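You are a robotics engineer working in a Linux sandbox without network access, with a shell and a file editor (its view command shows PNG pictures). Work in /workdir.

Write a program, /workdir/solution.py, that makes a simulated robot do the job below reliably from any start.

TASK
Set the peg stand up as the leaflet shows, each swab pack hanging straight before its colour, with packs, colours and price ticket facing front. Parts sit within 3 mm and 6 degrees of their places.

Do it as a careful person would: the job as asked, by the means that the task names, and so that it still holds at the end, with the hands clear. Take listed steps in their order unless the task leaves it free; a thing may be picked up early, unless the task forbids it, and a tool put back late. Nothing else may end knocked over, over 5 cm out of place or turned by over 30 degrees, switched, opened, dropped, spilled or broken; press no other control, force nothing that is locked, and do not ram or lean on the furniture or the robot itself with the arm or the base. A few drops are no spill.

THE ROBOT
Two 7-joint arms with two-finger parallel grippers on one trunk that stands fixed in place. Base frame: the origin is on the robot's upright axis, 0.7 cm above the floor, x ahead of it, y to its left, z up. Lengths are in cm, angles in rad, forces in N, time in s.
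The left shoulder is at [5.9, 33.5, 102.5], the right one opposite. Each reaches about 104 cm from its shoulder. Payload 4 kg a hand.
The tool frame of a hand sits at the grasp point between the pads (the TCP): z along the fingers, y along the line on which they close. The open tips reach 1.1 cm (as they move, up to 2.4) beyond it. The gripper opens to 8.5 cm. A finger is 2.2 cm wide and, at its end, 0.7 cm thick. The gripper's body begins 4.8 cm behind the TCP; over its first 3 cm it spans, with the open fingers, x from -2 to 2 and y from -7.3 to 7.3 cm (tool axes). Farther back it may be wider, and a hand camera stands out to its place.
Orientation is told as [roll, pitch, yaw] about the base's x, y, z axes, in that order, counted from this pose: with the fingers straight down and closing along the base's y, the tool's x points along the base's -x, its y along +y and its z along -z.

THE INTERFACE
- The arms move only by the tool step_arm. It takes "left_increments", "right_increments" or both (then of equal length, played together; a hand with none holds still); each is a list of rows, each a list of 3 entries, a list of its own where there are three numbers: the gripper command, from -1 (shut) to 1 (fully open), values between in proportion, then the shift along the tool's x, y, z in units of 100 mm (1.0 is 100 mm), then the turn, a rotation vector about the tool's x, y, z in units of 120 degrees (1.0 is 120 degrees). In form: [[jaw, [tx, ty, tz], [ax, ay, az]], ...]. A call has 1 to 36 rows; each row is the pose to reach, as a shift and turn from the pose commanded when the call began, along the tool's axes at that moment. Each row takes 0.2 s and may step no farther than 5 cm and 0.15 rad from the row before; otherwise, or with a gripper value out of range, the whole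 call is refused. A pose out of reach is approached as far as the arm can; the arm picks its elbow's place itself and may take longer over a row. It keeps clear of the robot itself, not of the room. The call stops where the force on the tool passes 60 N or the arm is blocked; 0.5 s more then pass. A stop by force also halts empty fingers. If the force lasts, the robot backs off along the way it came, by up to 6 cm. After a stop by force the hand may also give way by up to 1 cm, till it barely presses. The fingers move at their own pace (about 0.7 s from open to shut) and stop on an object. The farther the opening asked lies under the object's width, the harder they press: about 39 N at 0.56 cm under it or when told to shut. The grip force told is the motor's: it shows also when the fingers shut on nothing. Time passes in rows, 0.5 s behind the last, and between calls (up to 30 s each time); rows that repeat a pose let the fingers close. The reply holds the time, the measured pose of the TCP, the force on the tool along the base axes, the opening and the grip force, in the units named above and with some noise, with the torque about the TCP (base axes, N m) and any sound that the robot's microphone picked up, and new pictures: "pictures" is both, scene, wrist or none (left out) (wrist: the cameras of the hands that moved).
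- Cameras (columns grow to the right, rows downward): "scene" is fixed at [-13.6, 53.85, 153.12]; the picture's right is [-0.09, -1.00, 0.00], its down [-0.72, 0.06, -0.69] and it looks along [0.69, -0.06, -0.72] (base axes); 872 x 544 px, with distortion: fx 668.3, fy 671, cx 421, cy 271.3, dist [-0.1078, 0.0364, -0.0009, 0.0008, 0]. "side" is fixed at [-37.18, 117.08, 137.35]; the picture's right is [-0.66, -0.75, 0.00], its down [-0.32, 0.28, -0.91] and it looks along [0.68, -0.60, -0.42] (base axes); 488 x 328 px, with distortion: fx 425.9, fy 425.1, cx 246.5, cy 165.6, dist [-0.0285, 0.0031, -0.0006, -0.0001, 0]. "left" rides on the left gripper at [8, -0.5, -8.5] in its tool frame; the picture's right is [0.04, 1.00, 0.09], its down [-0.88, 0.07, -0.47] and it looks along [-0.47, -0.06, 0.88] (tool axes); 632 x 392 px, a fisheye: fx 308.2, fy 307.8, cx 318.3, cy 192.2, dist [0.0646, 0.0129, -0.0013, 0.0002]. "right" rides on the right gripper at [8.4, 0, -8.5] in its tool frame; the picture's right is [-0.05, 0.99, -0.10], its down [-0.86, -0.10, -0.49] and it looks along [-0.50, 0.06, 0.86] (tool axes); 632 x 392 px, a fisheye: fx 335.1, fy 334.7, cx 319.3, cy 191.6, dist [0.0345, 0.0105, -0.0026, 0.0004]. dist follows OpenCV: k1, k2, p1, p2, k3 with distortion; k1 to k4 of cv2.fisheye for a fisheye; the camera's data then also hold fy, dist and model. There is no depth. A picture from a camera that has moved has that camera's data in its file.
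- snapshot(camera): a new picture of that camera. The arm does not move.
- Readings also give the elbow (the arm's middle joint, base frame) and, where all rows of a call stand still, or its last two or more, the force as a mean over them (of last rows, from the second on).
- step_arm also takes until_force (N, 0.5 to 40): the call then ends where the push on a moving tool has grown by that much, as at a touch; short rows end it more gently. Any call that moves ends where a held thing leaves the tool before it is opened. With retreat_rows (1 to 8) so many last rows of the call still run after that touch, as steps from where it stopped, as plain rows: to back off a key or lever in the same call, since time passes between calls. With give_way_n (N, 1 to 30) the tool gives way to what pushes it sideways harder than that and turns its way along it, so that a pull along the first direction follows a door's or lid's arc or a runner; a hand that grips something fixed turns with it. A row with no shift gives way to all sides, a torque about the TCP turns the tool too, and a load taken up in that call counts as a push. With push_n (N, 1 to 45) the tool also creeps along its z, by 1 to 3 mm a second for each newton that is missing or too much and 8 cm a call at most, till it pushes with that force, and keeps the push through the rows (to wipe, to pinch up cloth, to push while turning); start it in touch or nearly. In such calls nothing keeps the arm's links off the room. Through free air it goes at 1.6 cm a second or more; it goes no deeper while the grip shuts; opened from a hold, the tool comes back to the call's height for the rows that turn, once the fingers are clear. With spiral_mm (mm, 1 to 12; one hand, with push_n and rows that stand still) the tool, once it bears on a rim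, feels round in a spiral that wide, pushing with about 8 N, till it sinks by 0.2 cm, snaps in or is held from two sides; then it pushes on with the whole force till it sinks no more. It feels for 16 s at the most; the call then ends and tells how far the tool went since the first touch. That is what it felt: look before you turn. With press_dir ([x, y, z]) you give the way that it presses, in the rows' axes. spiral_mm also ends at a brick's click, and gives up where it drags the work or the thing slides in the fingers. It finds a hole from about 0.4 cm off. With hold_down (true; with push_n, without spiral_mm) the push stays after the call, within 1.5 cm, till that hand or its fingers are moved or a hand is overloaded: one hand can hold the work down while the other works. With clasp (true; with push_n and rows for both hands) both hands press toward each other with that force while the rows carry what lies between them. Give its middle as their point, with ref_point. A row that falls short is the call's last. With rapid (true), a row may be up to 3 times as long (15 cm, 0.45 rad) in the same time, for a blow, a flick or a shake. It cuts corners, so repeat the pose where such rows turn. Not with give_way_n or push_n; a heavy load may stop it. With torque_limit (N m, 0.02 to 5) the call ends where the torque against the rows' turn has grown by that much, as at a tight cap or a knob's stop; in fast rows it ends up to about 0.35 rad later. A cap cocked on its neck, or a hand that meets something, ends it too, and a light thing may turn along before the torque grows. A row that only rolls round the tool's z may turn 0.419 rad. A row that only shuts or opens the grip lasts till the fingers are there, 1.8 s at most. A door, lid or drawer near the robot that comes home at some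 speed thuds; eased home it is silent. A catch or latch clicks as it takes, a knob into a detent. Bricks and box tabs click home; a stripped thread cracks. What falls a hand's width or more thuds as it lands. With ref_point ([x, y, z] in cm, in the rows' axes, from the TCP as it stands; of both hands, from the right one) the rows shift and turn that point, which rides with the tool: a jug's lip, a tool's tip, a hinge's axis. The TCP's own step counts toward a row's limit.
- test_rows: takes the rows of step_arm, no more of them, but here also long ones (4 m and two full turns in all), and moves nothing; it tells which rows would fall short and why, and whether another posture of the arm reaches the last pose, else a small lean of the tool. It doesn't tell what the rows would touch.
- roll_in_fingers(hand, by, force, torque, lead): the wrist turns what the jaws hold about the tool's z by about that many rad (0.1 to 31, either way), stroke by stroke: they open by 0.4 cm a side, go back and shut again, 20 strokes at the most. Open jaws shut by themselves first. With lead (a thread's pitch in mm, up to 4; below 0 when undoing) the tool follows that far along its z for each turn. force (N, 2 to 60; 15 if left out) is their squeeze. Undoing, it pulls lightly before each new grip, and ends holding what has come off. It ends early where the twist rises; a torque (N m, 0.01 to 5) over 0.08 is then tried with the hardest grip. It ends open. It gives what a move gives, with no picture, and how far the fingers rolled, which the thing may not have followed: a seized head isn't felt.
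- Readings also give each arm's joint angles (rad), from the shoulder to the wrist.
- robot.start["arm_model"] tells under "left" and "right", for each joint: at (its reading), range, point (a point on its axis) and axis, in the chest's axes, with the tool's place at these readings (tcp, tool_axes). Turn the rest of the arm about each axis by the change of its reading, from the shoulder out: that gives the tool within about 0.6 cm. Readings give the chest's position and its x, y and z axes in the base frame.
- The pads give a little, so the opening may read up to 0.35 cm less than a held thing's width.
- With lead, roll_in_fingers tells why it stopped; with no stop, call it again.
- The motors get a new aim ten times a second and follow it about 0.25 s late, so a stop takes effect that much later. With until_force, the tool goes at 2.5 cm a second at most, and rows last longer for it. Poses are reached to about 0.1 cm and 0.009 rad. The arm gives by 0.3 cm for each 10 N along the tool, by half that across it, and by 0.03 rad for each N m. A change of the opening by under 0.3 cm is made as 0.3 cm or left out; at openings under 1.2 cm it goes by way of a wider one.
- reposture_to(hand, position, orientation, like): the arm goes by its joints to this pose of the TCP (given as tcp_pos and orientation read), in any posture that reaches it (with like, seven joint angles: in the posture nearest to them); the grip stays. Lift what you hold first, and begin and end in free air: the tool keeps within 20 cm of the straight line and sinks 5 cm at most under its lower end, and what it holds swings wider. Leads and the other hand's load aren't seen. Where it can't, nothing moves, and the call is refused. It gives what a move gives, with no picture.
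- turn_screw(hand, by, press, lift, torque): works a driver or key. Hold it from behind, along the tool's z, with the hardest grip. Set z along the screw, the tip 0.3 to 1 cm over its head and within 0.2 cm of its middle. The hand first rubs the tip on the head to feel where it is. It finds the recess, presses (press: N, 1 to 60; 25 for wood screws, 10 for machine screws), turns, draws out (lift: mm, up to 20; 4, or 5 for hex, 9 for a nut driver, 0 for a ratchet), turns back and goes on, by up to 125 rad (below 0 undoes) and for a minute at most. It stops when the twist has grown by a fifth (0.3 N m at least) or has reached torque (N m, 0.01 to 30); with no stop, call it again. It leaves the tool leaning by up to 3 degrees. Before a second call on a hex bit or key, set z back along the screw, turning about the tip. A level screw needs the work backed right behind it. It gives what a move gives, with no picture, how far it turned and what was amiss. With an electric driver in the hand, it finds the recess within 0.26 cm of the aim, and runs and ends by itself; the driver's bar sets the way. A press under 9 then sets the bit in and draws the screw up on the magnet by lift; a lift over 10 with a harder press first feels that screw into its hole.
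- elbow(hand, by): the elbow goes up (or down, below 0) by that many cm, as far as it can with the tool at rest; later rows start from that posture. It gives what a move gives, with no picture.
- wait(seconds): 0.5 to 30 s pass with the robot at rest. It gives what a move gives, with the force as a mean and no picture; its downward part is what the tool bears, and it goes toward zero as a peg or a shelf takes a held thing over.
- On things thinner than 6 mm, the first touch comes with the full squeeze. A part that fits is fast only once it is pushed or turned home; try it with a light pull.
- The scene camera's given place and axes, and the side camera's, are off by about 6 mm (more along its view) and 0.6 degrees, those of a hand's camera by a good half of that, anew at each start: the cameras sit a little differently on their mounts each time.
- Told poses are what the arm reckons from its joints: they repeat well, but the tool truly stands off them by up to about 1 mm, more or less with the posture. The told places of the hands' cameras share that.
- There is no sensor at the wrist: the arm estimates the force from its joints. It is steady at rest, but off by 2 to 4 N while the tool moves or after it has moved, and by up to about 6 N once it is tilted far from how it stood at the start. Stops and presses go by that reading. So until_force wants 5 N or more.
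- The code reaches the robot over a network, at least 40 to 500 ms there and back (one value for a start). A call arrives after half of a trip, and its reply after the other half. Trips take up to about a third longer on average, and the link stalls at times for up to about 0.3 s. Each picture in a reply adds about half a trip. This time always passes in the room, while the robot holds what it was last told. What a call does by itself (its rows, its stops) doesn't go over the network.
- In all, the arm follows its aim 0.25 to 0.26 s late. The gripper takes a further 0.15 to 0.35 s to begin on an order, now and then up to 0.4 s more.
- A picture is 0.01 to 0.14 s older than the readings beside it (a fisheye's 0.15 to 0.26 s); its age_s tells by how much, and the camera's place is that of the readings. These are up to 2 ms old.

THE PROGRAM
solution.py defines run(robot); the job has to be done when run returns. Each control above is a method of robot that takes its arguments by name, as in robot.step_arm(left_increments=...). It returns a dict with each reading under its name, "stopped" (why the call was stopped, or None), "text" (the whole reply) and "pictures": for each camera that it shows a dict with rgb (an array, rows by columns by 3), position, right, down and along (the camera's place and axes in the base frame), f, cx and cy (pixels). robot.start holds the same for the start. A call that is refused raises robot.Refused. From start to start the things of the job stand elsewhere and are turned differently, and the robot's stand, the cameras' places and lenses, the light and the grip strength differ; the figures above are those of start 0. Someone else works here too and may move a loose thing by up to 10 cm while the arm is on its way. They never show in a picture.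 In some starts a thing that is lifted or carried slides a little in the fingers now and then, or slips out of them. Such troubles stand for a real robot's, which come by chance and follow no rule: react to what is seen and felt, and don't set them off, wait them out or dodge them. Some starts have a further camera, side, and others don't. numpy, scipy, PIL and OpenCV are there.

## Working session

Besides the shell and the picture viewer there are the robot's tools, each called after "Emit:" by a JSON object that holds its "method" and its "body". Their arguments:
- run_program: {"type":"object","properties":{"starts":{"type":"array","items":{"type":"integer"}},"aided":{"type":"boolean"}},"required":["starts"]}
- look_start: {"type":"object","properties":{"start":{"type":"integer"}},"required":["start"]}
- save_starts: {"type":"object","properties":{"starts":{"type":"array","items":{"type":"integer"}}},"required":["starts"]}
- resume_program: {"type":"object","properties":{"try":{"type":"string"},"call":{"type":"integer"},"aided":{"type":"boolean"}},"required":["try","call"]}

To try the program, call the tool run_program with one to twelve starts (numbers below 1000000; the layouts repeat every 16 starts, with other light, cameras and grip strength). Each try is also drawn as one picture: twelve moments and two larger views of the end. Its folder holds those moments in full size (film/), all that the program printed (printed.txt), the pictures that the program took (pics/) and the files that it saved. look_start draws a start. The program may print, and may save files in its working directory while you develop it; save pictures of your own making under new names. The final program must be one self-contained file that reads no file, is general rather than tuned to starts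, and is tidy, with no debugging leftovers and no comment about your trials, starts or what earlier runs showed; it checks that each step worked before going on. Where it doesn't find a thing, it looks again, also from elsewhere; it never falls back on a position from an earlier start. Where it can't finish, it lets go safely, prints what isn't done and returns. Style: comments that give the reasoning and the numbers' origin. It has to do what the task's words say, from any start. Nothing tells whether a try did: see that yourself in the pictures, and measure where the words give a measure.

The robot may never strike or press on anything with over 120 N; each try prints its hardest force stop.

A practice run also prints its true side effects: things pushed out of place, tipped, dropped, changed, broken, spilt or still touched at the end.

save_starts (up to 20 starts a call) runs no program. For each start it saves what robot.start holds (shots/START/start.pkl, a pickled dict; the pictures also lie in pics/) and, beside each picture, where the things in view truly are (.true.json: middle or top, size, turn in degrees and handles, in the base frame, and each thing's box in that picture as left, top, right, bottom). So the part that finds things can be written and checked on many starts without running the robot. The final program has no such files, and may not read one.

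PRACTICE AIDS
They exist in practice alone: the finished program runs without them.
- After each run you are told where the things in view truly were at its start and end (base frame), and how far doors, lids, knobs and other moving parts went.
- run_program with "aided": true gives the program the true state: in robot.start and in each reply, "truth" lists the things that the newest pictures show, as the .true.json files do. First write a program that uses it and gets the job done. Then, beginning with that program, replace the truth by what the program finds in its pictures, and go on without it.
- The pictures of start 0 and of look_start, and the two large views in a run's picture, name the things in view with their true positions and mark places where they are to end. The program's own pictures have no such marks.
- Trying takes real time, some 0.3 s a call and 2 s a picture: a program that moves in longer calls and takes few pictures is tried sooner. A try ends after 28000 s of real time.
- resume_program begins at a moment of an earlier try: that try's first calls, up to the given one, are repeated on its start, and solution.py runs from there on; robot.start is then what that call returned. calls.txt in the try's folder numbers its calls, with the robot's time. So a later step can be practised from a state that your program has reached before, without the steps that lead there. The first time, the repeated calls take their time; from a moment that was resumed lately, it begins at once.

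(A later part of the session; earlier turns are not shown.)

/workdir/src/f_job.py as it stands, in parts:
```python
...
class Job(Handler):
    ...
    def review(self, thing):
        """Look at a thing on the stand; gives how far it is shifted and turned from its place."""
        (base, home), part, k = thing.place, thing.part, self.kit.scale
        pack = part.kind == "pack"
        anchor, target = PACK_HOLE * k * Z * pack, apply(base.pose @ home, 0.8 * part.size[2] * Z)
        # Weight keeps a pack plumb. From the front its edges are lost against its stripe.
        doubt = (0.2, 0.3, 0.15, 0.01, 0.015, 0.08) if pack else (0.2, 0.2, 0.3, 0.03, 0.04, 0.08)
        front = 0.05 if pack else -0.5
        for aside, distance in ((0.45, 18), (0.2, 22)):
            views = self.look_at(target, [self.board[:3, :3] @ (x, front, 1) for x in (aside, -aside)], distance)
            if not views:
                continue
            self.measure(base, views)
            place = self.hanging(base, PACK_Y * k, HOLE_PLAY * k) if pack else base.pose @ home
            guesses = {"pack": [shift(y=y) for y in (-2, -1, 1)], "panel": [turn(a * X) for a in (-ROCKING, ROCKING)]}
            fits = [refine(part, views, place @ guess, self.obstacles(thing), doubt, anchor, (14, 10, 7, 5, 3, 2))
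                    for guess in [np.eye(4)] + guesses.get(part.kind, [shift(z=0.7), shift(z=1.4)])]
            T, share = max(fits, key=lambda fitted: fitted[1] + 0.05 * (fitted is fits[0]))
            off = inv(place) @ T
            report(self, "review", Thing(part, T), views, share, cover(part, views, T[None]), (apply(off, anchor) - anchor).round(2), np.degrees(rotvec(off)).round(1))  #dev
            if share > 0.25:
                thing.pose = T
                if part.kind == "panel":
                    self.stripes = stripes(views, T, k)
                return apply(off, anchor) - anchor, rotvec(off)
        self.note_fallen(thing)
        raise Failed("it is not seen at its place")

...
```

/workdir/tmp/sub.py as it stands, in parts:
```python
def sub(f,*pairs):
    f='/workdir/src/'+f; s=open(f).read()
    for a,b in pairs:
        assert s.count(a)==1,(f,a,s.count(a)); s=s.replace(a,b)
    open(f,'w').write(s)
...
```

```bash
cd /workdir && cat src/e_bench.py
```

```text
# ---------------------------------------------------------------- looking and getting about

# Poses of the hand in the board's frame: place, the side that the camera is on, and the fingers'
# lean toward that side (degrees). The survey keeps 5 cm over the panel, the tallest part. The
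# views of the foot differ in side and lean as much as they can, which shows how the camera sits.
SURVEY = (((-12, -15, 25), 180, 15), ((-36, -12, 25), 180, 15), ((-28, 11, 26), 90, 0),
          ((0, -2, 27), 90, 15), ((24, -6, 25), 90, 20), ((6, -14, 25), 0, 10))
FOOT_VIEWS = (((4, 0, 9), 0, -15), ((0, 0, 10), 0, 25), ((-2, 0, 10), 90, 10),
              ((0, 0, 10), 180, 25), ((-4, 0, 9), 180, -15))
OUTSKIRTS = (((38, 0, 25), 90, 30), ((12, 6, 27), 90, 25), ((-10, 8, 27), 90, 25), ((-38, 20, 26), 120, 15), ((-54, 10, 25), 150, 15), ((-56, -10, 25), 180, 15))
BENCH_EDGE = -19.5
AREA = np.array([(-70, -22), (50, 30)])     # where parts may be: the bench, as far back as the leaflet


def hand_pose(place, side, lean):
    side, lean = level(np.radians(side)), np.radians(lean)
    return frame(place, side * np.sin(lean) - Z * np.cos(lean), side)


class Thing:
    """A part at a pose."""

    def __init__(self, part, T, merit=1.0):
        self.part, self.pose, self.merit = part, T, merit
        self.place = self.grasp = None      # once on the stand: where it belongs, how it was held

    @property
    def middle(self):
        return apply(self.pose, self.part.middle)

    @property
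    def solid(self):
        return self.part.solid.at(self.pose)


class Bench:
    """What is known of the workplace, and the ways to look at it and to move over it."""

    def __init__(self, robot):
        self.robot, self.arm, self.helper = robot, Arm(robot, "left"), Arm(robot, "right")
        self.mount, self.palette = np.eye(4), USUAL_PALETTE
        self.lens = inv(self.arm.tool) @ View(robot.start["pictures"]["left"]).told
        self.board, self.kit = None, Kit(0.97)
        self.loose, self.built = [], []
        self.guest = NO_BOXES               # the right hand, while it is over the board
        self.fell = {}                      # the parts that fell, with their x axes as they did
        self.load = None                    # the Thing in the hand, with its pose in the tool frame

    def obstacles(self, *but):
        things = [thing.solid for thing in self.loose + self.built if thing not in but]
        return sum(things, self.kit.fittings.at(self.board) + self.guest)

    def floor(self, points):
        return self.board[2, 3] + self.kit.floor(apply(inv(self.board), points))

    def body(self):
        """The hand with what it holds, in the tool frame."""
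        return hand_boxes(self.arm.opening) + (self.load.solid if self.load else NO_BOXES)

    def room(self, poses):
        """The least room that the hand and its load have at these poses."""
        body, around = self.body(), self.obstacles() + (self.kit.leaflet + self.kit.ground).at(self.board)
        return min(body.at(T).gap(around) for T in poses)

    def way_over(self, goal, height, round_front=False):
        """The poses of a way to over the goal, with all of the hand and its load above this height."""
        arm, corners = self.arm, self.body().corners()
        height -= min((corners @ T[2, :3]).min() for T in arm.swing(arm.aim, goal))
        stops = [arm.within_reach(shift(z=max(height - T[2, 3], 0)) @ T) for T in (arm.aim, goal)]
        if round_front:
            along, back = self.board[:3, :2].T
            stops.insert(1, arm.within_reach(pose((stops[0] - stops[1])[:3, 3] @ along * along - 4 * back) @ stops[1]))
        return sum(map(arm.swing, stops, stops[1:]), between(arm.aim, stops[0], ROW_STEP, ROW_ANGLE))

    def low_ways(self, goal):
        """The direct way if it is short. A load is also carried low and round the stand rather
        than over it; from 7 cm on it clears the hooks and the ticket wherever they are."""
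        if norm(goal[:3, 3] - self.arm.aim[:3, 3]) < 30:
            yield self.arm.swing(self.arm.aim, goal)
        for height, round_front in itertools.product((7, 11, 15) if self.load else (), (False, True)):
            way = self.way_over(goal, self.board[2, 3] + height, round_front)
            yield way + between(way[-1], goal, ROW_STEP, ROW_ANGLE)

    def go(self, goal):
        """Go to a pose in free air: by a low way if one is clear, else over the top of everything,
        which is safe even if something has been moved meanwhile."""
        arm = self.arm
        wanted, strain = arm.posture(goal)
        if wanted is None or self.room([goal]) < -0.3:
            raise Failed("a pose is out of reach or taken up")
        ends = [(T[:3, 3], self.room([T]) - 0.3) for T in (arm.aim, goal)]

        def clear(way):
            """Whether there are 2.5 cm of room, or near the ends about as much as there."""
            return all(self.room([T]) > min(2.5, *(room + 0.15 * norm(T[:3, 3] - end) for end, room in ends)) for T in way)

        for way in self.low_ways(goal) if arm.strain(arm.joints) < max(2, strain + 1) else ():
            if clear(way) and all(arm.posture(T)[1] < max(3, strain + 1) for T in way[::3]):
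                self.load and log("low way", len(way), max(T[2, 3] for T in way) - self.board[2, 3])  #dev
                arm.follow(*way, goal)
                if arm.is_at(goal) and arm.strain(arm.joints) < strain + 2:
                    return
                break
        way = self.way_over(goal, self.obstacles().corners()[:, 2].max() + 3.5)
        arm.follow(*way)
        # Left to itself the arm drifts toward its joints' ends; set it right while up here.
        over = way[-1]
        posture = arm.posture(over, like=wanted)[0]
        if posture is not None and (not arm.is_at(over) or abs(arm.joints - posture).max() > 0.7):
            arm.reposture(over, posture)
        if not arm.is_at(over) and not clear(between(arm.aim, goal, ROW_STEP, ROW_ANGLE)):
            log("short", (inv(self.board) @ over)[:3, 3], (inv(over) @ arm.tool)[:3, 3], rotvec(inv(over) @ arm.tool), arm.joints, posture)  #dev
            raise Failed("the arm did not get over its goal")
        arm.follow(goal, goal)
        if not arm.is_at(goal):
            raise Failed("the arm fell short of its goal")

    # -- pictures

    def look(self):
        picture = self.robot.snapshot(camera="left")["pictures"]["left"]
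        return View(picture, self.arm.tool, self.arm.opening).correct(self.mount, self.palette)

    def tour(self, poses):
        """Pictures from those of the poses that can be reached, each raised till it has room."""
        views = []
        for T in poses:
            for up in range(0, 20, 3):
                goal = self.arm.within_reach(shift(z=up) @ T)
                if self.room([goal]) > 3 and self.arm.posture(goal)[1] < 3:
                    with contextlib.suppress(Failed):
                        self.go(goal)
                    if self.arm.stopped:
                        raise Failed(f"the arm {self.arm.stopped}")
                    views.append(self.look())
                    break
        return views

    def viewpoint(self, target, direction, distance):
        """A handy pose with the camera that way from the target, as near as there is room for."""
        outward = np.degrees(heading(target - self.arm.shoulder))
        options = []
        for far, side, lean in itertools.product((0, 4, 9, 15), range(-120, 121, 30), (-15, 0, 15, 30, 45)):
            T = hand_pose((0, 0, 0), outward + side, lean)
            T[:3, 3] = target + (distance + far) * unit(direction) - (T @ self.lens)[:3, 3]
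            # The target shows best a little above the picture's middle, clear of the fingers.
            across, down, _ = unit(apply(inv(T @ self.lens), target))
            if abs(across) < 0.55 and abs(down + 0.08) < 0.25:
                cost = (self.arm.posture(T)[1] + far / 6 + across ** 2 + 8 * (down + 0.08) ** 2
                        + 0.15 * norm(rotvec(inv(T) @ self.arm.tool)))
                options.append((cost, T))
        for cost, T in sorted(options, key=cost_of):
            if cost < 6 and self.room([T, shift(z=8) @ T]) > 3 and np.allclose(self.arm.within_reach(T), T):
                return T
        return None

    def look_at(self, target, directions, distance):
        views = []
        for direction in directions:
            T = self.viewpoint(target, direction, distance)
            views += self.tour([] if T is None else [T])
        return views

    # -- the board and the camera

    def fit_foot(self, views, reaches, rise):
        """Fit the foot's pose, the kit's scale and the camera's mount to all the views at once."""
        def board(x):
            return self.board @ shift(*x[:3]) @ turn(x[3] * Z)

        x, share = fit(self.kit.foot, views, lambda x: board(x) @ np.diag([1 + x[4]] * 3 + [1]),
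                       (3, 3, rise, 0.06, 0.03) + (0.4,) * 3 + (0.007,) * 3, reaches,
                       sum((thing.solid for thing in self.loose), NO_BOXES), lambda x: nudge(x[5:]))
        self.board, self.kit, self.mount = board(x), Kit(self.kit.scale * (1 + x[4])), nudge(x[5:])
        log("foot", x, share, self.kit.scale, self.board[:3, 3], np.degrees(heading(self.board[:3, 0])))  #dev
        return share

    def find_board(self):
        """Find the board roughly from the fixed cameras, then exactly from above, and its parts."""
        pictures = [View(picture) for picture in self.robot.start["pictures"].values()]
        heights = self.arm.shoulder[2] - np.arange(20, 42, 2)
        for _ in range(3):
            self.board = rough_boards(pictures, self.arm.shoulder, heights)[0]
            views = self.tour([self.board @ hand_pose(*view) for view in SURVEY])
            if views and self.fit_foot(views, (30, 22, 15, 10, 6, 4, 3, 2), 2) > 0.5:
                break
            pictures += views
            self.kit, self.mount = Kit(0.97), np.eye(4)
        else:
            raise Failed("the stand's foot was not found")
        self.take_colours(views)
        self.take_stock(views)
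        views += self.tour([self.board @ hand_pose(*view) for view in FOOT_VIEWS])
        self.fit_foot(views, (14, 9, 6, 4, 3, 2), 2)
        if self.touch_foot():
            self.fit_foot(views, (14, 9, 6, 4, 3, 2), 0.01)

    def take_colours(self, views):
        """See how the camera shows the board's white label, the board and the bench."""
        def seen(*corners):
            """The colours in this area, and their usual ratios where the picture isn't burnt out."""
            points = plane(self.board, *self.kit.scale * np.linspace(*corners, 20).T).reshape(-1, 3)
            colours = 1 + np.concatenate([sample(view.rgb, view.pixels(points))[view.paint_at("brown", points)[:, 1] > 0.9]
                                          for view in views])
            sound = colours[colours.max(1) <= max(245, np.quantile(colours.max(1), 0.1))]
            return colours, np.median(sound / sound.sum(1, keepdims=True), 0)

        areas = (((-5, -12.8), (5, -11.4)), ((-33, -11), (33, -8)), ((-42, -17), (-38, 17)))
        # Between its letters the label is brightest; the level is read from the darkest channel.
        self.palette = np.float32([ratios * np.quantile(colours[:, ratios.argmin()], 0.85) / ratios.min()
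                                   for colours, ratios in itertools.starmap(seen, areas)])
        for view in views:
            view.correct(self.mount, self.palette)

    def touch_foot(self):
        """Feel the foot's height: pictures can hardly tell it from the camera's shift along its view."""
        arm = self.arm
        touch = self.board @ hand_pose((FOOT_TOP * self.kit.scale + tip_reach(0)) * Z, 90, 0)
        self.go(shift(z=6) @ touch)
        arm.grip(0)
        self.arm.follow(shift(z=1.2) @ touch)
        felt = not arm.line(shift(z=-0.9) @ touch, step=0.1, until_force=6)
        log("touch", felt, arm.tool[2, 3] - touch[2, 3], arm.force)  #dev
        if felt:
            self.board = shift(z=arm.tool[2, 3] - touch[2, 3]) @ self.board
        self.arm.follow(shift(z=6) @ touch)
        arm.grip(FULL_OPENING)
        return felt

    # -- the parts

    def sightings(self, part, views, area, fallen=None):
        """Things that may be such a part, standing, or else fallen over and lying about that high."""
        stances, height = [stance for stance, _ in part.stances], part.stances[0][1]
        rise, tilt, reaches = 0, 0, (8, 5, 3, 2)
        doubt = (0.5, 0.5, 0.05, 0.02, 0.005, 0.1)
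        if part.kind == "hook":             # it may rest askew across an edge
            rise, doubt = 0.5, (0.5,) * 3 + (0.06,) * 3
        if fallen:                          # a flat part's outline is the same either face up
            leaning = np.arccos(min(fallen / part.focus[2], 0.9)) if fallen > 4 else QUARTER
            stances, height = [shift(z=fallen) @ turn(-leaning * X) @ pose(-part.focus)], fallen
            rise, tilt, reaches, doubt = 1, 0.4, (22, 16, 12) + reaches, (1,) * 3 + (0.3,) * 3
        cell, square = 0.4, fallen and part.kind == "panel"
        grid = plane(np.eye(4), *(np.arange(*ends, cell) for ends in area.T))
        grid[..., 2] = self.kit.floor(grid) + height
        found = spots("striped" if square else part.paint, views, apply(self.board, grid), (5 if square else 0.6) / cell)
        elsewhere = self.kit.leaflet.grown(1) + Boxes.spanning((-200, 200, -200, BENCH_EDGE, -50, 50))
        for spot in found[~elsewhere.at(self.board).hold(found)][:9 if part.kind == "hook" else 3]:
            showing = [view for view in views if view.paint_at(part.paint, spot[None])[0, 1] > 0.5]
            nearest = sorted(showing, key=lambda view: norm(view.camera[:3, 3] - spot))[:4]
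            poses = []
            for stance in stances:
                least = 0 if fallen else apply(stance, part.focus)[2] - 0.4 * rise
                poses.extend(search(part, nearest, pose(spot - height * Z) @ stance, rise, tilt,
                                    lambda points: self.floor(points) + least))

            def fitted(starts):
                return [refine(part, nearest, T, self.obstacles(), doubt, part.focus * bool(fallen), reaches) for T in starts]

            fits = fitted(np.array(poses)[np.argsort(-cover(part, nearest, np.array(poses)))[:6]])
            # The panel's tilt is settled first, then its top, which only the notches tell.
            for spins in ([0.22 * (a * X + b * Z) for a in (-1, 0, 1) for b in (-1, 0, 1)],
                          [i * QUARTER * Y for i in range(4)]) if square else ():
                T = max(fits, key=share_of)[0]
                fits = [max(fitted(T @ turn(spin, part.middle) for spin in spins), key=share_of)]
            for T, share in fits:
                thing = Thing(part, T, share ** 2 * cover(part, nearest, T[None])[0])
                thing.dev = share, nearest  #dev
                yield thing

    def find(self, part, views, area):
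        """Bring the list of loose things up to date for this part in this area of the board's frame."""
        def in_area(thing):
            place = apply(inv(self.board), thing.middle)[:2]
            return ((place > area[0] - 1) & (place < area[1] + 1)).all()

        def likely(things):
            """Those that fit well enough, but not the panel's stripes, which look like packs."""
            stand = sum((thing.solid.grown(0.7) for thing in self.built), NO_BOXES)
            return [thing for thing in things if thing.merit > 0.06 and in_area(thing)
                    and not stand.hold(thing.middle[None])]

        def facing(T):
            """A flat part's print tells its front, and a ticket's top; face down, a fallen ticket
            is taken to have turned as little as it can have."""
            return frontness(part, views, T) + 0.7 * T[:3, 0] @ self.fell.get(part.name, 0 * X)

        self.loose = [thing for thing in self.loose if thing.part.name != part.name or not in_area(thing)]
        found = likely(self.sightings(part, views, area))
        if part.kind != "hook" and (part.name in self.fell or all(thing.merit < 0.15 for thing in found)):
            for height in (0.3, 1.6, 3.2, 5.5) + (8.5, 11.5) * (part.kind == "pack"):
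                found += likely(self.sightings(part, views, area, height))
        for thing in sorted(found, key=lambda thing: -thing.merit):
            if all(thing.solid.gap(other.solid) > -0.2 and norm(thing.middle - other.middle) > 0.6 * part.size.max()
                   for other in self.loose if other.part.name == part.name):
                if part.kind != "hook":
                    flips = (0 * Z, Z) + (X, Y) * int(part.kind == "ticket" and abs(thing.pose[2, 2]) < 0.9)
                    thing.pose = max((thing.pose @ turn(np.pi * axis, part.middle) for axis in flips), key=facing)
                self.loose.append(thing)
                report(self, "found", thing, thing.dev[1], thing.dev[0], sorted([round(float(t.merit), 2) for t in found])[::-1][:3])  #dev
                if part.kind != "hook":     # there is only one of each other part
                    break

    def take_stock(self, views):
        kit, done = self.kit, [thing.part.name for thing in self.built]
        self.loose = []
        for part in (kit.panel, *kit.packs.values(), kit.ticket, kit.hook):
            if done.count(part.name) < (len(NOTCHES) if part is kit.hook else 1):
                self.find(part, views, AREA)

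    def inspect(self, thing, again=True):
        """Look closely from three sides for a part where it was last seen, and round about.

        Gives the nearest such thing that is there now, or None.
        """
        part = self.kit.named(thing.part.name)
        if part.kind == "hook" or thing.pose[2, 2] < 0.7:
            across, target = level(heading(thing.middle - self.arm.shoulder) + QUARTER), thing.middle
        else:
            across, target = thing.pose[:3, 1], apply(thing.pose, 0.7 * part.size[2] * Z)
        across = across * np.sign(across @ ((self.arm.tool @ self.lens)[:3, 3] - target))
        views = self.look_at(target, [Z + 0.5 * across, Z, Z - 0.5 * across],
                             max(16 + part.size[2] * (0.5 + 0.25 * abs(thing.pose[2, 1])), 20))
        if len(views) < 2:
            raise Failed("there is no room to look at it")
        reach = 9 + part.size.max() / 2
        self.find(part, views, (apply(inv(self.board), target)[:2] + [[-reach], [reach]]).clip(*AREA))

        def moved(other):
            return norm((other.middle - target)[:2])

        thing = min((other for other in self.loose if other.part is part and moved(other) < reach + 2),
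                    key=lambda other: (other.merit < 0.1, moved(other)), default=None)
        if thing and thing.merit > 0.12:
            self.kit.keep_leaflet_behind(apply(inv(self.board), thing.solid.corners()))
        return self.inspect(thing, False) if thing and again and moved(thing) > 4 else thing
```

```bash
cd /workdir && cat src/c_vision.py src/c_find.py && cat tmp/sub.py && cat tmp/reg.py
```

```text
# ---------------------------------------------------------------- pictures

USUAL_PALETTE = np.float32([(200, 200, 200), (158, 140, 112), (118, 142, 138)])


def sample(image, pixels):
    """The image's values at these pixels (..., 2)."""
    flat = pixels.reshape(len(pixels), -1, 2).astype(np.float32)
    values = cv2.remap(image, flat, None, cv2.INTER_LINEAR)
    return values.reshape(pixels.shape[:-1] + image.shape[2:])


class View:
    """A picture with its lens and the camera's pose; a hand's picture also has the tool's."""

    def __init__(self, picture, tool=None, opening=None):
        self.rgb = cv2.GaussianBlur(np.asarray(picture["rgb"], np.float32), (0, 0), 0.7)
        left, _, right = np.linalg.svd(np.c_[picture["right"], picture["down"], picture["along"]])
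        self.told = pose(picture["position"], left @ right)
        self.focal = np.array([picture["f"], picture.get("fy", picture["f"])])
        self.centre = np.array([picture["cx"], picture["cy"]])
        self.dist = np.array(picture.get("dist", np.zeros(5)))
        self.fisheye = picture.get("model") == "fisheye"
        self.tool = tool
        self.fingers = NO_BOXES if tool is None else finger_boxes(opening).at(tool)
        self.correct(np.eye(4), USUAL_PALETTE)

    def correct(self, mount, palette):
        """Take in how the camera truly sits, and how it shows white paper, the board and the bench."""
        self.camera, self.palette, self.maps = self.told @ mount, palette, {}
        self.white = palette[0]  #dev
        return self

    def lens(self, points):
        """The pixels of points that are given in the camera's frame."""
        x, y, z = np.moveaxis(points, -1, 0)
        k = self.dist
        if self.fisheye:
            r = np.hypot(x, y) + 1e-9
            t = np.minimum(np.arctan2(r, z), 1.5)
            gain = t * (1 + t * t * (k[0] + t * t * (k[1] + t * t * (k[2] + t * t * k[3])))) / r
            flat = x * gain, y * gain
        else:
            x, y = x / np.maximum(z, 1), y / np.maximum(z, 1)
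            r2 = np.minimum(x * x + y * y, 1.5)     # the polynomial holds only over the picture
            gain = 1 + r2 * (k[0] + r2 * (k[1] + r2 * k[4])) + 2 * (k[2] * y + k[3] * x)
            flat = x * gain + k[3] * r2, y * gain + k[2] * r2
        return np.stack(flat, -1) * self.focal + self.centre

    def pixels(self, points):
        return self.lens(apply(inv(self.camera), points))

    def shows(self, pixels, border=3):
        size = np.array(self.rgb.shape[1::-1])
        return ((pixels > border) & (pixels < size - 1 - border)).all(-1)

    def likeness(self, paint):
        if paint not in self.maps:
            self.maps[paint] = likeness(self.rgb, self.palette, paint).astype(np.float32)
        return self.maps[paint]

    def paint_at(self, paint, points):
        """Two numbers for each point: its likeness to the paint and 1, or zeros if it is unseen."""
        if (paint, "seen") not in self.maps:
            seen = np.ones(self.rgb.shape[:2], np.float32)
            for corners in self.pixels(self.fingers.corners()).reshape(-1, 8, 2):
                cv2.fillConvexPoly(seen, cv2.convexHull(corners.astype(np.int32)), 0)
            self.maps[paint, "seen"] = np.dstack([self.likeness(paint) * seen, seen])
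        return sample(self.maps[paint, "seen"], self.pixels(points))


def plane(T, xs, ys):
    """The points of a grid in T's x-y plane, as rows (y) by columns (x)."""
    x, y = np.meshgrid(xs, ys)
    return apply(T, np.stack([x, y, 0 * x], -1))


def tints(rgb):
    """Logarithms of red over green and of green over blue: shade and exposure drop out."""
    logs = np.log(rgb + 6)
    return logs[..., :2] - logs[..., 1:]


def likeness(rgb, palette, paint):
    """How much these colours look like a paint (about 0 to 1).

    The limits lie between the tints measured on the parts and on what is round them: wood at
    (0.10, 0.21), the foot at (0.30, 0.14), the bench at (-0.18, 0.03), all greys near zero.
    """
    def ramp(value, none, full):
        return ((value - none) / (full - none)).clip(0, 1)

    def tinge(grey):
        """How far the tints are from this grey; board and bench count as 0.22, however pale."""
        off, backdrops = tints(rgb) - grey, tints(palette[1:]) - grey
        return np.maximum(0.8 * norm(off, axis=-1), 0.22 * (off @ backdrops.T / (backdrops ** 2).sum(1)).max(-1))

    rgb, palette = rgb * 200 / palette[0], palette * 200 / palette[0]
    red, yellow = np.moveaxis(tints(rgb), -1, 0)
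    light = np.log((rgb.mean(-1) + 6) / 160)        # zero for the wood
    return {
        "brown": lambda: -np.log(rgb[..., 1] + 10),
        "slot": lambda: -np.log(rgb[..., 0] + 10),
        "white": lambda: ramp(tinge((-0.015, -0.025)), 0.17, 0.05) * ramp(light, -1.3, -0.4),
        "striped": lambda: np.max([likeness(rgb, palette, one) for one in ("white",) + COLOURS], 0),
        "steel": lambda: ramp(tinge((-0.015, -0.025)), 0.17, 0.05) * ramp(light, -1.2, -0.5),
        # Deep shade takes on the tint of what lights it, so the darker, the more tinge is allowed.
        "black": lambda: ramp(light, 0.15, -0.55) * ramp(
            tinge((-0.02, -0.07)) + 0.3 * (light + 0.75).clip(-0.7, 0), 0.17, 0.08),
        "blue": lambda: ramp(yellow, -0.1, -0.35) * ramp(red, -0.05, -0.25),
        "green": lambda: ramp(yellow - red, 0.35, 0.8) * ramp(red, -0.1, -0.3),
        "orange": lambda: ramp(yellow + red, 0.55, 1.0) * ramp(red, 0.2, 0.35),
        "yellow": lambda: ramp(yellow - 1.5 * red, 0.12, 0.5) * ramp(abs(red - 0.11), 0.28, 0.17),
    }[paint]()


def rough_boards(views, shoulder, heights):
    """Likely poses of the board, best first: a dark red foot amid pale wood on a green bench.

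    Each picture is laid flat at each height and correlated with that pattern of tints, which a
    colour cast doesn't change. The pictures agree only at the true height.
    """
    cell = 1.5
    grid = np.arange(-110, 110, cell)
    x, y = abs(np.array(np.meshgrid(np.arange(-28, 29) * cell, np.arange(-12, 13) * cell)))
    wood, foot = (x < 35.5) & (y < 13.5), (x < 10.6) & (y < 5.8)
    pattern = np.float32([(-0.25, 0.15), (0.18, 0.40), (0.50, 0.20)])[wood * 1 + foot]
    pattern -= pattern.mean((0, 1))
    found = []
    for z in heights:
        flat = pose((*shoulder[:2], z))
        layers = []
        for view in views:
            pixels = view.pixels(plane(flat, grid, grid))
            tint = tints(cv2.blur(view.rgb, (5, 5)))
            layers.append(sample((tint - np.median(tint, (0, 1))).clip(-0.7, 0.7), pixels))
        merged = np.mean(layers, 0)
        for yaw in np.radians(np.arange(0, 180, 3)):
            turned = sample(merged, (plane(turn(yaw * Z), grid, grid)[..., :2] - grid[0]) / cell)
            score = cv2.matchTemplate(turned, pattern, cv2.TM_CCORR)
            _, best, _, (col, row) = cv2.minMaxLoc(score)
            T = flat @ turn(yaw * Z) @ shift(grid[col + 28], grid[row + 12])
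            # The pattern is the same both ways round; the stand's front is toward the robot.
            found.append((best, T if apply(inv(T), shoulder)[1] < 0 else T @ turn(np.pi * Z)))
    return [T for _, T in sorted(found, key=lambda f: -f[0])]


def cover(part, views, poses):
    """For each pose: how much more of the part's paints lies just inside its edges than outside."""
    scores = []
    for paint in sorted(set(part.paints)):
        some = np.flatnonzero((part.paints == paint) & part.bare)
        some = some[np.linspace(0, len(some) - 1, min(len(some), 36)).astype(int)]
        outward = part.faces[some].sum(1)
        inset = np.minimum(0.3, part.size / 2) * (paint != "steel")
        probes = np.r_[part.points[some] - inset * outward, part.points[some] + 0.7 * outward]
        points = (probes @ poses[:, :3, :3].swapaxes(1, 2) + poses[:, None, :3, 3])
        sums = sum(view.paint_at(paint, points) for view in views).reshape(len(poses), 2, -1, 2).sum(2)
        inside, outside = (sums[..., 0] / (sums[..., 1] + 0.3 * len(some))).T
        scores.append(inside - outside)
    return np.mean(scores, 0)


def spots(paint, views, points, radius):
    """The grid points round which all views show the paint, for so many cells but no farther;
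    the clearest come first."""
    like, seen = np.moveaxis([view.paint_at(paint, points) for view in views], -1, 0)
    agreed = (np.sqrt(like).sum(0) / (seen.sum(0) + 0.3)) ** 2 * (seen.sum(0) > 1.5)
    blob = ndimage.gaussian_filter(agreed, radius, mode="constant") - ndimage.gaussian_filter(agreed, 4.2 * radius)
    peaks = (blob == ndimage.maximum_filter(blob, int(5 * radius))) & (blob > max(0.02, blob.max() / 4))
    return points[peaks][np.argsort(-blob[peaks])]


def search(part, views, T, rise, tilt, lowest):
    """The best covered poses near T, turned any way about the vertical: three distinct ones.

    A climb starts from each of many headings and takes ever smaller random steps, of which it
    keeps the best. The worse climbs drop out on the way, and so do those that meet a better one.
    rise and tilt tell how free the part is that way, lowest(points) how low its focus may be.
    """
    random = np.random.default_rng(0)
    T = T @ pose(part.focus)
    poses = np.array([turn(a * Z, T[:3, 3]) for a in np.radians(np.arange(0, 360, 8))]) @ T
    for wide, keep, apart in ((0.6, 45, 0), (0.45, 45, 0), (0.3, 25, 0.03), (0.25, 12, 0.08), (0.2, 7, 0.15),
                              (0.15, 4, 0.25), (0.1, 3, 0.3), (0.1, 3, 0.3), (0.05, 3, 0.3)):
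        tries = np.repeat(poses, 20, 0)
        noise = wide * random.normal(size=(len(tries), 7)) * (np.arange(len(tries)) % 20 > 0)[:, None]
        tries[:, :3, :3] = Rotation.from_rotvec(noise[:, 3:6] * (tilt, tilt, 0.2)).as_matrix() @ tries[:, :3, :3]
        tries[:, :3, 3] += noise[:, :3] * (1, 1, rise) + noise[:, 6:] * tries[:, :3, 0] * (part.size[0] / 2 - 1)
        tries[:, 2, 3] = np.maximum(tries[:, 2, 3], lowest(tries[:, :3, 3]))
        score = cover(part, views, tries @ pose(-part.focus)).reshape(-1, 20)
        best = 20 * np.arange(len(poses)) + score.argmax(1)
        poses = tries[best[np.argsort(-score.max(1))]]
        axes = poses[:, :3, :3].reshape(-1, 9)
        poses = poses[~np.tril(axes @ axes.T > 1 + 2 * np.cos(apart), -1).any(1)][:keep]
    return poses @ pose(-part.focus)


def refine(part, views, T, others, doubt, about=(0, 0, 0), reaches=(8, 5, 3, 2)):
    """T fitted to the part's outlines, and the share of them that fits."""
    def place(x):
        return T @ pose(x[:3]) @ turn(x[3:], about)

    x, share = fit(part, views, place, doubt, reaches, others)
    return place(x), share


def share_of(fitted):
    return fitted[1]


def frontness(part, views, T):
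    """Above zero if the flat part at T has its front forward: backs are plain, fronts are not."""
    wide, _, high = part.size
    plain = 0.018 if part.kind == "pack" else 0.04      # between the spreads of tint on either face
    votes = [], []
    for view in views:
        aside = unit(apply(inv(T), view.camera[:3, 3]) - part.middle)[1]
        # The print lies over the middle. A fallen part's back has to be plain under it too.
        band = np.linspace(0.32 if aside > 0 and abs(T[2, 2]) < 0.9 else 0.55, 0.68, 5)
        face = plane(T @ turn(QUARTER * X), np.linspace(-0.35, 0.35, 40) * wide, band * high)
        pixels = view.pixels(face)
        clear = view.shows(pixels) & ~view.fingers.hide(face.reshape(-1, 3), view.camera[:3, 3]).reshape(5, -1)
        if abs(aside) > 0.25 and clear.mean() > 0.4:
            busy = tints(sample(view.rgb, pixels)[clear])[:, 0].std()
            votes[int(aside > 0)].append(np.log(busy / plain))
    return np.mean(votes[0] or 0) - np.mean(votes[1] or 0)


def stripes(views, T, scale):
    """The colours under the notches of the panel at T, from left to right."""
    def likeness_under(x, colour):
        points = apply(T, scale * np.linspace((x, -0.4, 5), (x, -0.4, 12), 8))
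        return sum(view.paint_at(colour, points)[:, 0].sum() for view in views)

    return max(itertools.permutations(COLOURS), key=lambda order: sum(map(likeness_under, NOTCHES, order)))


def sub(f,*pairs):
    f='/workdir/src/'+f; s=open(f).read()
    for a,b in pairs:
        assert s.count(a)==1,(f,a,s.count(a)); s=s.replace(a,b)
    open(f,'w').write(s)
def span(f,a,b,new):
    f='/workdir/src/'+f; s=open(f).read(); assert s.count(a)==1,(a,s.count(a)); i=s.index(a); j=s.index(b,i+1) if b else len(s)
    open(f,'w').write(s[:i]+new+s[j:])
# reg.py lib glob... : survey + inspect regression on recorded runs
import sys,glob,pickle,importlib,time,multiprocessing as mp,numpy as np,cv2
cv2.setNumThreads(1); M=importlib.import_module(sys.argv[1]); M.log=M.report=lambda *a:None; inv=np.linalg.inv; norm=np.linalg.norm
class R: start=pickle.load(open('/workdir/shots/0/start.pkl','rb'))
def mid(t,k):
    C=t.part.solid.corners(); return M.apply(t.pose,(C.min(0)+C.max(0))/2 if t.part.kind!='pack' else np.array([0,-.7,5.6])*k)
def score(J,tr,lim):
    key=tr['name'].split()[-1] if 'pack' not in tr['name'] else tr['name'].split()[0]
    F=[t for t in J.loose if key in t.part.name]; t=min(F,key=lambda t:norm(mid(t,J.kit.scale)-tr['centre']),default=None)
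    e=99 if t is None else norm(mid(t,J.kit.scale)-tr['centre'])
    if e>5: return key[:2]+'MISS',None
    flip=tr['tilt']<20 and abs(M.wrap(M.heading(t.pose[:3,0])-np.radians(tr['yaw'])))>.3
    return '%s%d'%(key[0],100*t.merit)+('(e%.1f)'%e if e>lim else '')+('FLIP' if flip and lim<1 else ''),t
def one(d):
    L=pickle.load(open(d+'/log.pkl','rb')); st,_,k,*_=pickle.load(open(d+'/cp_board.pkl','rb')); J=M.Job(R); J.board=st['board']@M.shift(.5,-.6,.5)@M.turn(.02*M.Z)
    V=[M.View(e['pic'],e['tool'],e['w']) for e in L[:6]]; sh=J.fit_foot(V,(30, 22, 15, 10, 6, 4, 3, 2),2)
    if hasattr(J,'take_colours'): J.take_colours(V); pal=J.palette
    else: pal=st['white'] if 'white' in st else st['palette'][0]; V=[v.correct(J.mount,pal) for v in V]
    J.take_stock(V); T={(t['name'],tuple(np.round(np.array(t['centre'])/2))):t for e in L[:6] for t in e['truth'] if t['name'].split()[-1] in('hook','pack','panel','ticket')}
    S=[score(J,t,1.5) for _,t in sorted(T.items(),key=lambda a:a[0][0])]; out='%s f%d %s'%(d.split('/')[-1].replace('start',''),100*sh,' '.join(s for s,_ in S))
    out+=''.join(' +%s%d'%(t.part.name[0],100*t.merit) for t in J.loose if all(t is not x for _,x in S))+' |'
    J.board,J.kit,J.mount=st['board'],M.Kit(k),st['mount']; E=[e for e in L if 'inspect' in e['tag']]; i=0; n=0
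    while i+2<len(E) and n<11:
        G=E[i:i+3]
        if L.index(G[2],0) -L.index(G[0],0)!=2 if False else G[2]['n']-G[0]['n']>9: i+=1; continue
        i+=3; V=[M.View(e['pic'],e['tool'],e['w']).correct(J.mount,pal) for e in G]
        C=[t for t in G[1]['truth'] if t['name'].split()[-1] in('hook','pack','panel','ticket') and (t['tilt']<10 or 'hook' in t['name']) and t['centre'][2]<J.board[2,3]+9.8]
        off=lambda t:sum(norm(v.pixels(np.array([t['centre']])+(0,0,.2*t['size'][2]))[0]-(316,165)) for v in V)
        tr=min(C,key=off,default=None)
        if tr is None or off(tr)>420: continue
        name=tr['name'].replace('swab ','').replace('back ','').replace('peg ','').replace('price ',''); J.loose=[]; n+=1
        J.find(J.kit.named(name),V,(M.apply(inv(J.board),tr['centre'])[:2]+[[-9],[9]]).clip(*M.AREA)); out+=' '+score(J,tr,.35)[0]
    return out
if __name__=='__main__':
    D={}
    for g in sys.argv[2:]:
        for d in sorted(glob.glob('/workdir/runs/'+g)): D.setdefault(d.split('start')[1],d)
    with mp.Pool(2) as p:
        for o in p.imap(one,D.values()): print(o,flush=True)
```

```bash
cd /workdir && cat src/d_arm.py src/z_dev.py mk.sh final.sh
```

```text
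# ---------------------------------------------------------------- the arm

FULL_OPENING = 8.5
FINGERS_DOWN = np.diag([-1.0, 1, -1])               # the tool's axes at orientation zero
ROW_STEP, ROW_ANGLE, MOST_ROWS = 3.5, 0.14, 36      # a row may go 5 cm and 0.15 rad
# A stop comes 0.25 s late, and what stands on the bench can't yield downward: so that way is slow.
ROW_SINK = 1.5


def tip_reach(opening):
    """How far the tips stand beyond the TCP: they swing on links, 1.1 cm open, 2.4 cm shut."""
    return np.sqrt(5.75 ** 2 - (opening / 2 - 0.55) ** 2) - 3.3


def finger_boxes(opening):
    """Both fingers in the tool frame, as pictures show them: tip, root and the link behind it."""
    y, z = opening / 2, tip_reach(opening)
    joint, knuckle = np.array([0, y + 1.3, z - 4.3]), np.array([0, 5.5 + 0.23 * y, z - 9.9])
    finger = (Boxes.spanning((-1.1, 1.1, y, y + 0.75, z - 0.7, z),
                             (-1.1, 1.1, y, y + 1.35, z - 4.0, z - 0.7),
                             (-1.4, 1.4, y - 0.3, y + 1.5, z - 6.5, z - 4.0))
              + Boxes(frame((joint + knuckle) / 2, joint - knuckle, X),
                      (1.5, 0.85, norm(joint - knuckle) / 2 + 0.3)))
    return finger + finger.at(turn(np.pi * Z))


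def hand_boxes(opening):
    """The fingers, the palm, the wrist, the plug and the housing on its sides, and the camera."""
    return finger_boxes(opening) + Boxes.spanning(
        (-2, 2, -4.3, 4.3, -10.3, -4.8), (-3.8, 3.8, -3.8, 3.8, -34, -10.3),
        (-5.4, -3, -1.7, 1.7, -12, -8.4), (3, 7.7, -4.6, 4.6, -16.5, -14.1),
        (5.5, 10.5, -2, 2, -12.3, -7.8))


class Arm:
    """An arm and its last readings."""

    def __init__(self, robot, side):
        self.robot, self.side, self.jaw = robot, side, 1.0
        # The right arm counts its rolling joints the other way; here both count as the left does.
        self.signs = np.resize((1 if side == "left" else -1, 1), 7)
        self.note(robot.start)
        model = robot.start["arm_model"][side]
        points = np.array(model["point"] + [model["tcp"]]) + robot.start["chest position"]
        self.shoulder = np.r_[points[0, :2], points[1, 2]]
        self.upper, self.fore, self.hand = (norm(points[i + 2] - points[i]) for i in (1, 3, 5))
        self.limits = np.array(model["range"])

    def note(self, reply):
        spin = Rotation.from_euler("xyz", reply[self.side + "_orientation"]).as_matrix()
        self.tool = self.aim = pose(reply[self.side + "_tcp_pos"], spin @ FINGERS_DOWN)
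        self.opening = reply[self.side + "_width"]
        self.force = np.array(reply[self.side + "_contact_force"])  #dev
        self.joints = self.signs * reply[self.side + "_joint angles"]
        self.stopped = reply["stopped"]

    # -- what the arm can reach

    def wrist(self, T):
        """The wrist's place, from the shoulder, with the tool at T."""
        return T[:3, 3] - self.hand * T[:3, 2] - self.shoulder

    def posture(self, T, like=None):
        """The handiest joint angles for T and their strain; None and infinity if out of reach.

        The arm is taken as ball joint, hinge, ball joint (true to about 1 cm), with turns about
        z and y by turns. The third joint is free, so its values are tried one by one.
        """
        w = self.wrist(T)
        bend = (w @ w - self.upper ** 2 - self.fore ** 2) / (2 * self.upper * self.fore)
        if abs(bend) > 0.98:
            return None, np.inf
        q3 = np.linspace(-1.5, 1.5, 31)
        q4 = np.full_like(q3, np.arccos(bend))
        out, aside = self.fore * np.sin(q4) * (np.cos(q3), np.sin(q3))
        ahead = np.sqrt(np.maximum(w[0] ** 2 + w[1] ** 2 - aside ** 2, 0))
        q2 = np.arctan2(ahead, w[2]) - np.arctan2(out, self.upper + self.fore * bend)
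        q1 = np.arctan2(aside, ahead) - heading(w)
        forearm = (Rotation.from_euler("ZY", np.c_[-q1, q2])
                   * Rotation.from_euler("ZY", np.c_[q3, q4]))
        M = forearm.inv().as_matrix() @ T[:3, :3]
        q5, q7 = np.arctan2(M[:, 1, 2], M[:, 0, 2]), np.arctan2(-M[:, 2, 1], M[:, 2, 0])
        q6 = np.arccos(M[:, 2, 2].clip(-1, 1))
        q = np.r_[np.c_[q1, q2, q3, q4, q5, q6, q7],
                  np.c_[q1, q2, q3, q4, wrap(q5 + np.pi), -q6, wrap(q7 + np.pi)]]
        strain = np.where(np.tile(ahead, 2) > 3, self.strain(q), np.inf)
        best = np.argmin(strain if like is None else strain + 2 * ((q - like) ** 2).sum(1))
        return (q[best], strain[best]) if np.isfinite(strain[best]) else (None, np.inf)

    def strain(self, q):
        """Low with the elbow up, the forearm unrolled and every joint far from its ends."""
        spare = np.minimum(q - self.limits[:, 0], self.limits[:, 1] - q)
        near_end = (np.maximum(0.5 - spare, 0) ** 2).sum(-1)
        strain = q[..., 2] ** 2 + 0.5 * q[..., 4] ** 2 + 0.08 * q[..., 6] ** 2 + 12 * near_end
        return np.where(spare.min(-1) > 0.03, strain, np.inf)

    def within_reach(self, T):
        """T, shifted level as far as needed for an elbow that is neither straight nor folded."""
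        w = self.wrist(T)
        least, most = (np.sqrt(max(d ** 2 - w[2] ** 2, 15 ** 2))
                       for d in (26.5, self.upper + self.fore - 2))
        out = norm(w[:2])
        return pose(level(heading(w)) * (np.clip(out, least, most) - out)) @ T

    # -- moving

    def play(self, poses, **options):
        """Run through the poses, one a row; False if something stopped the arm.

        Rows count from the pose last commanded, the aim. It is known as long as the arm got there.
        """
        for first in range(0, len(poses), MOST_ROWS):
            goals = poses[first:first + MOST_ROWS]
            rows = [[self.jaw, (S[:3, 3] / 10).tolist(), (rotvec(S) / np.radians(120)).tolist()]
                    for S in inv(self.aim) @ goals]
            self.note(self.robot.step_arm(**{self.side + "_increments": rows}, **options))
            if self.stopped:
                return False
            if self.is_at(goals[-1]):
                self.aim = goals[-1]
        return True

    def line(self, *goals, step=ROW_STEP, angle=ROW_ANGLE, **options):
        """Go straight from goal to goal."""
        legs = zip((self.aim,) + goals, goals)
        return self.play([T for A, B in legs for T in between(A, B, step, angle, ROW_SINK)], **options)

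    def follow(self, *goals):
        """The same where nothing should be in the way."""
        if not self.line(*goals):
            raise Failed(f"the arm {self.stopped}")

    def is_at(self, T):
        return norm(T[:3, 3] - self.tool[:3, 3]) < 0.8 and norm(rotvec(inv(T) @ self.tool)) < 0.05

    def grip(self, opening):
        self.jaw = float(np.clip(2 * opening / FULL_OPENING - 1, -1, 1))
        self.play([self.aim] * 2)

    def swing(self, A, B):
        """Poses from A to B round the shoulder, turning the way that the last joint allows."""
        def split(T):
            across = np.cross(-Z, T[:3, 2])
            lean = unit(across) * np.arctan2(norm(across), -T[2, 2])
            outward = heading(self.wrist(T))        # where the last joint is in mid range
            twist = outward + wrap(heading((turn(-lean) @ T)[:3, 0]) - outward)
            place = T[:3, 3] - self.shoulder
            return np.r_[lean, twist, heading(place), norm(place[:2]), place[2]]

        a, b = split(A), split(B)
        d = b - a
        length = norm([d[4] * max(a[5], b[5]), d[5], d[6]])
        n = int(max(length / ROW_STEP, (norm(d[:3]) + abs(d[3])) / ROW_ANGLE)) + 1
        return [self.within_reach(pose(self.shoulder + v[5] * level(v[4]) + v[6] * Z) @ turn(v[:3])
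                                  @ frame((0, 0, 0), -Z, level(v[3])))
                for v in np.linspace(a, b, n + 1)[1:-1]] + [B]

    def reposture(self, T, joints):
        """Go to T by the joints, ending near these angles; nothing moves if that is refused."""
        spin = Rotation.from_matrix(T[:3, :3] @ FINGERS_DOWN).as_euler("xyz")
        log("reposture", self.joints, joints, self.is_at(T))  #dev
        with contextlib.suppress(self.robot.Refused):
            self.note(self.robot.reposture_to(hand=self.side, position=T[:3, 3].tolist(),
                                              orientation=spin.tolist(), like=(self.signs * joints).tolist()))


import pickle, time, traceback, os, inspect as _insp
np.set_printoptions(precision=3,suppress=True,linewidth=220)
_D=dict(n=0,t=0,pics=[],truth={},k=0,out=None)
def log(*a):
    if _D['out'] is None: _D['out']=open('dbg.txt','w')
    print('[%d %.0fs]'%(_D['n'],_D['t']),*[round(float(x),3) if isinstance(x,(float,np.floating)) else x for x in a],file=_D['out'],flush=True)
class Rec:
    def __init__(s,r): s._r=r; s.start=r.start; s.Refused=r.Refused
    def __getattr__(s,name):
        f=getattr(s._r,name)
        def call(**k):
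            _D['n']+=1
            try: d=f(**k)
            except s.Refused as e: log('   REFUSED',name,str(e)[:300]); raise
            _D['t']=d.get('time_s',_D['t'])
            if name=='snapshot':
                a=_D['job'].arm; _D['truth']=d.get('truth',[])
                _D['pics'].append(dict(tag='/'.join(x.function for x in _insp.stack(0)[2:6]),n=_D['n'],pic=d['pictures'][k['camera']],tool=a.tool,w=a.opening,truth=d.get('truth',[])))
            else:
                extra=[l for l in d['text'].split('\n') if not l.startswith(('left','right','time_s','chest'))]
                if d['stopped'] or extra: log('   >>',str(d['stopped'])[:50 if 'changed by as' in str(d['stopped']) else 200],[l[:150] for l in extra if str(d['stopped'])[:20] not in l])
            return d
        return call
def _crop(v,part,T,centre,half):
    c=v.pixels(apply(T,centre)[None])[0]; k=160/half
    A=np.array([[k,0,k*(half-c[0])],[0,k,k*(half-c[1])]]); im=cv2.warpAffine((255*(v.rgb*200/v.white/255).clip(0,1)**.7).astype(np.uint8)[:,:,::-1],A,(320,320),flags=cv2.INTER_CUBIC)
    P=apply(T,part.outline(apply(inv(T),v.camera[:3,3]))[0]); P=P[~v.fingers.hide(P,v.camera[:3,3])]
    for p in v.pixels(P): cv2.circle(im,tuple(np.int32((A@np.r_[p,1])*16).tolist()),16,(255,0,255) if 'green' in part.name else (0,255,0),-1,cv2.LINE_AA,4)
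    return im
def report(job,tag,thing,views,*more):
    T=thing.pose; C=thing.part.solid.corners(); c=(C.min(0)+C.max(0))/2 if "pack" not in thing.part.name else np.array([0,-.7,5.6])*job.kit.scale; mid=apply(T,c); key=thing.part.name.split()[0]
    tr=[t for t in _D['truth'] if key in t['name'].split()]; e=''
    if tr:
        t=min(tr,key=lambda t:norm(t['centre']-mid)); e='ERR %s yaw %.0f/%s tilt %.0f/%s'%(((mid-t['centre'])@job.board[:3,:3]).round(2),np.degrees(heading(T[:3,0])),t.get('yaw'),np.degrees(np.arccos(T[2,2].clip(-1,1))),t.get('tilt'))
    L=inv(job.board)@T; log('#%d'%_D['k'],tag,thing.part.name,'m%.2f'%thing.merit,L[:3,3].round(2),np.degrees(rotvec(L)).round(1),*more,e)
    for v in views[:3]:
        px=v.pixels(apply(T,C)).clip(0,(632,392)); im=_crop(v,thing.part,T,c,np.clip(abs(px-v.pixels(mid[None])).max()*1.15,30,200))
        cv2.putText(im,'%d %s'%(_D['k'],tag),(3,14),0,.5,(0,255,255),1,cv2.LINE_AA); _D.setdefault('crops',[]).append((_D['k'],tag,thing.part.name,cv2.imencode('.jpg',im)[1]))
    _D['k']+=1
def checkpoint(job,name):
    r=job.robot; job.robot=job.arm.robot=job.helper.robot=None
    for t in job.loose+job.built: t.__dict__.pop('dev',None)
    def flat(t): return None if t is None else (t.part.name,t.pose,t.merit)
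    st={k:v for k,v in job.__dict__.items() if k not in('arm','helper','guest','kit','loose','built','load','grasp')}
    pickle.dump((st,job.arm.__dict__,job.kit.scale,[flat(t) for t in job.loose],[flat(t) for t in job.built],flat(job.load),_D['n']),open('cp_%s.pkl'%name,'wb'))
    job.robot=job.arm.robot=job.helper.robot=r; log('CHECKPOINT',name,'cpu %.0f'%time.process_time())
def restore(path,robot):
    st,arm,k,loose,built,load,n=pickle.load(open(path,'rb')); job=Job.__new__(Job); job.__dict__.update(st); job.arm=Arm.__new__(Arm); job.arm.__dict__.update(arm); job.kit=Kit(k)
    mk=lambda t:t and Thing(job.kit.named(t[0]),*t[1:]); job.loose=[mk(t) for t in loose]; job.built=[mk(t) for t in built]; job.load=mk(load); job.robot=job.arm.robot=robot; _D['n']=n
    return job
_run=run
def run(robot):
    robot=Rec(robot)
    try: _run(robot); _D['job'].look(); log('END')
    except Exception: log(traceback.format_exc()); raise
    finally:
        pickle.dump(_D['pics'],open('log.pkl','wb')); pickle.dump(_D.get('crops',[]),open('crops.pkl','wb')); checkpoint(_D['job'],'end')
if RESUME.startswith('drop'):
    _todo=RESUME.split(':')[1].split(','); _play=Arm.play; _S={}
    def _dplay(arm,poses,**o):
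        job=_D['job']; name=job.load and job.load.part.name.split()[0]
        if arm is job.arm and name in _todo and not job.grasp.rough and not o and any(x.function=='go' for x in _insp.stack(0)):
            rng=_S.setdefault('rng',np.random.default_rng(int(abs(arm.tool[0,3])*1000)))
            n=_S.setdefault('left',int(rng.uniform(.1,1)*len(poses))+1); _S['left']-=len(poses)
            if n<=len(poses):
                del _S['left']; _todo.remove(name)
                if not _play(arm,poses[:n]): return False
                log('DROPPED',name,n,len(poses),apply(inv(job.board),job.held().pose[:3,3])); j=arm.jaw
                arm.jaw=2*(arm.opening+1.5)/8.5-1; _play(arm,[arm.aim]*3); arm.jaw=j; _play(arm,[arm.aim]*2); arm.stopped='dropped it (dev)'; return False
        return _play(arm,poses,**o)
    Arm.play=_dplay
if 'quit' in RESUME: STEPS=STEPS[:int(RESUME[-1])]
cd /workdir; cat src/a_geom.py src/b_models.py src/c_vision.py src/c_fit.py src/c_find.py src/d_arm.py src/e_bench.py src/f_job.py > tmp/all.py
(cat tmp/all.py; echo "RESUME='$1'"; cat src/z_dev.py) > tmp/lib.py; cp tmp/lib.py solution.py
cd /workdir; sh mk.sh; (cat src/0_head.py; grep -v '#dev$' tmp/all.py) > solution.py; python3 -c "import ast;ast.parse(open('/workdir/solution.py').read())"; wc solution.py
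```

```bash
cd /workdir && cat > tmp/e.py <<'E'
from sub import *
sub('f_job.py',("            if share > 0.25:\n                thing.pose = T","            if share > (0.14 if pack else 0.25):\n                thing.pose = T"))
E
cd tmp && python3 e.py && cd .. && sh mk.sh && cd tmp && python3 reg.py lib '025_start98'
```

```text
025_98 f74 p31 b12 g11 o24 h26 hoMISS h28 t24 |
```

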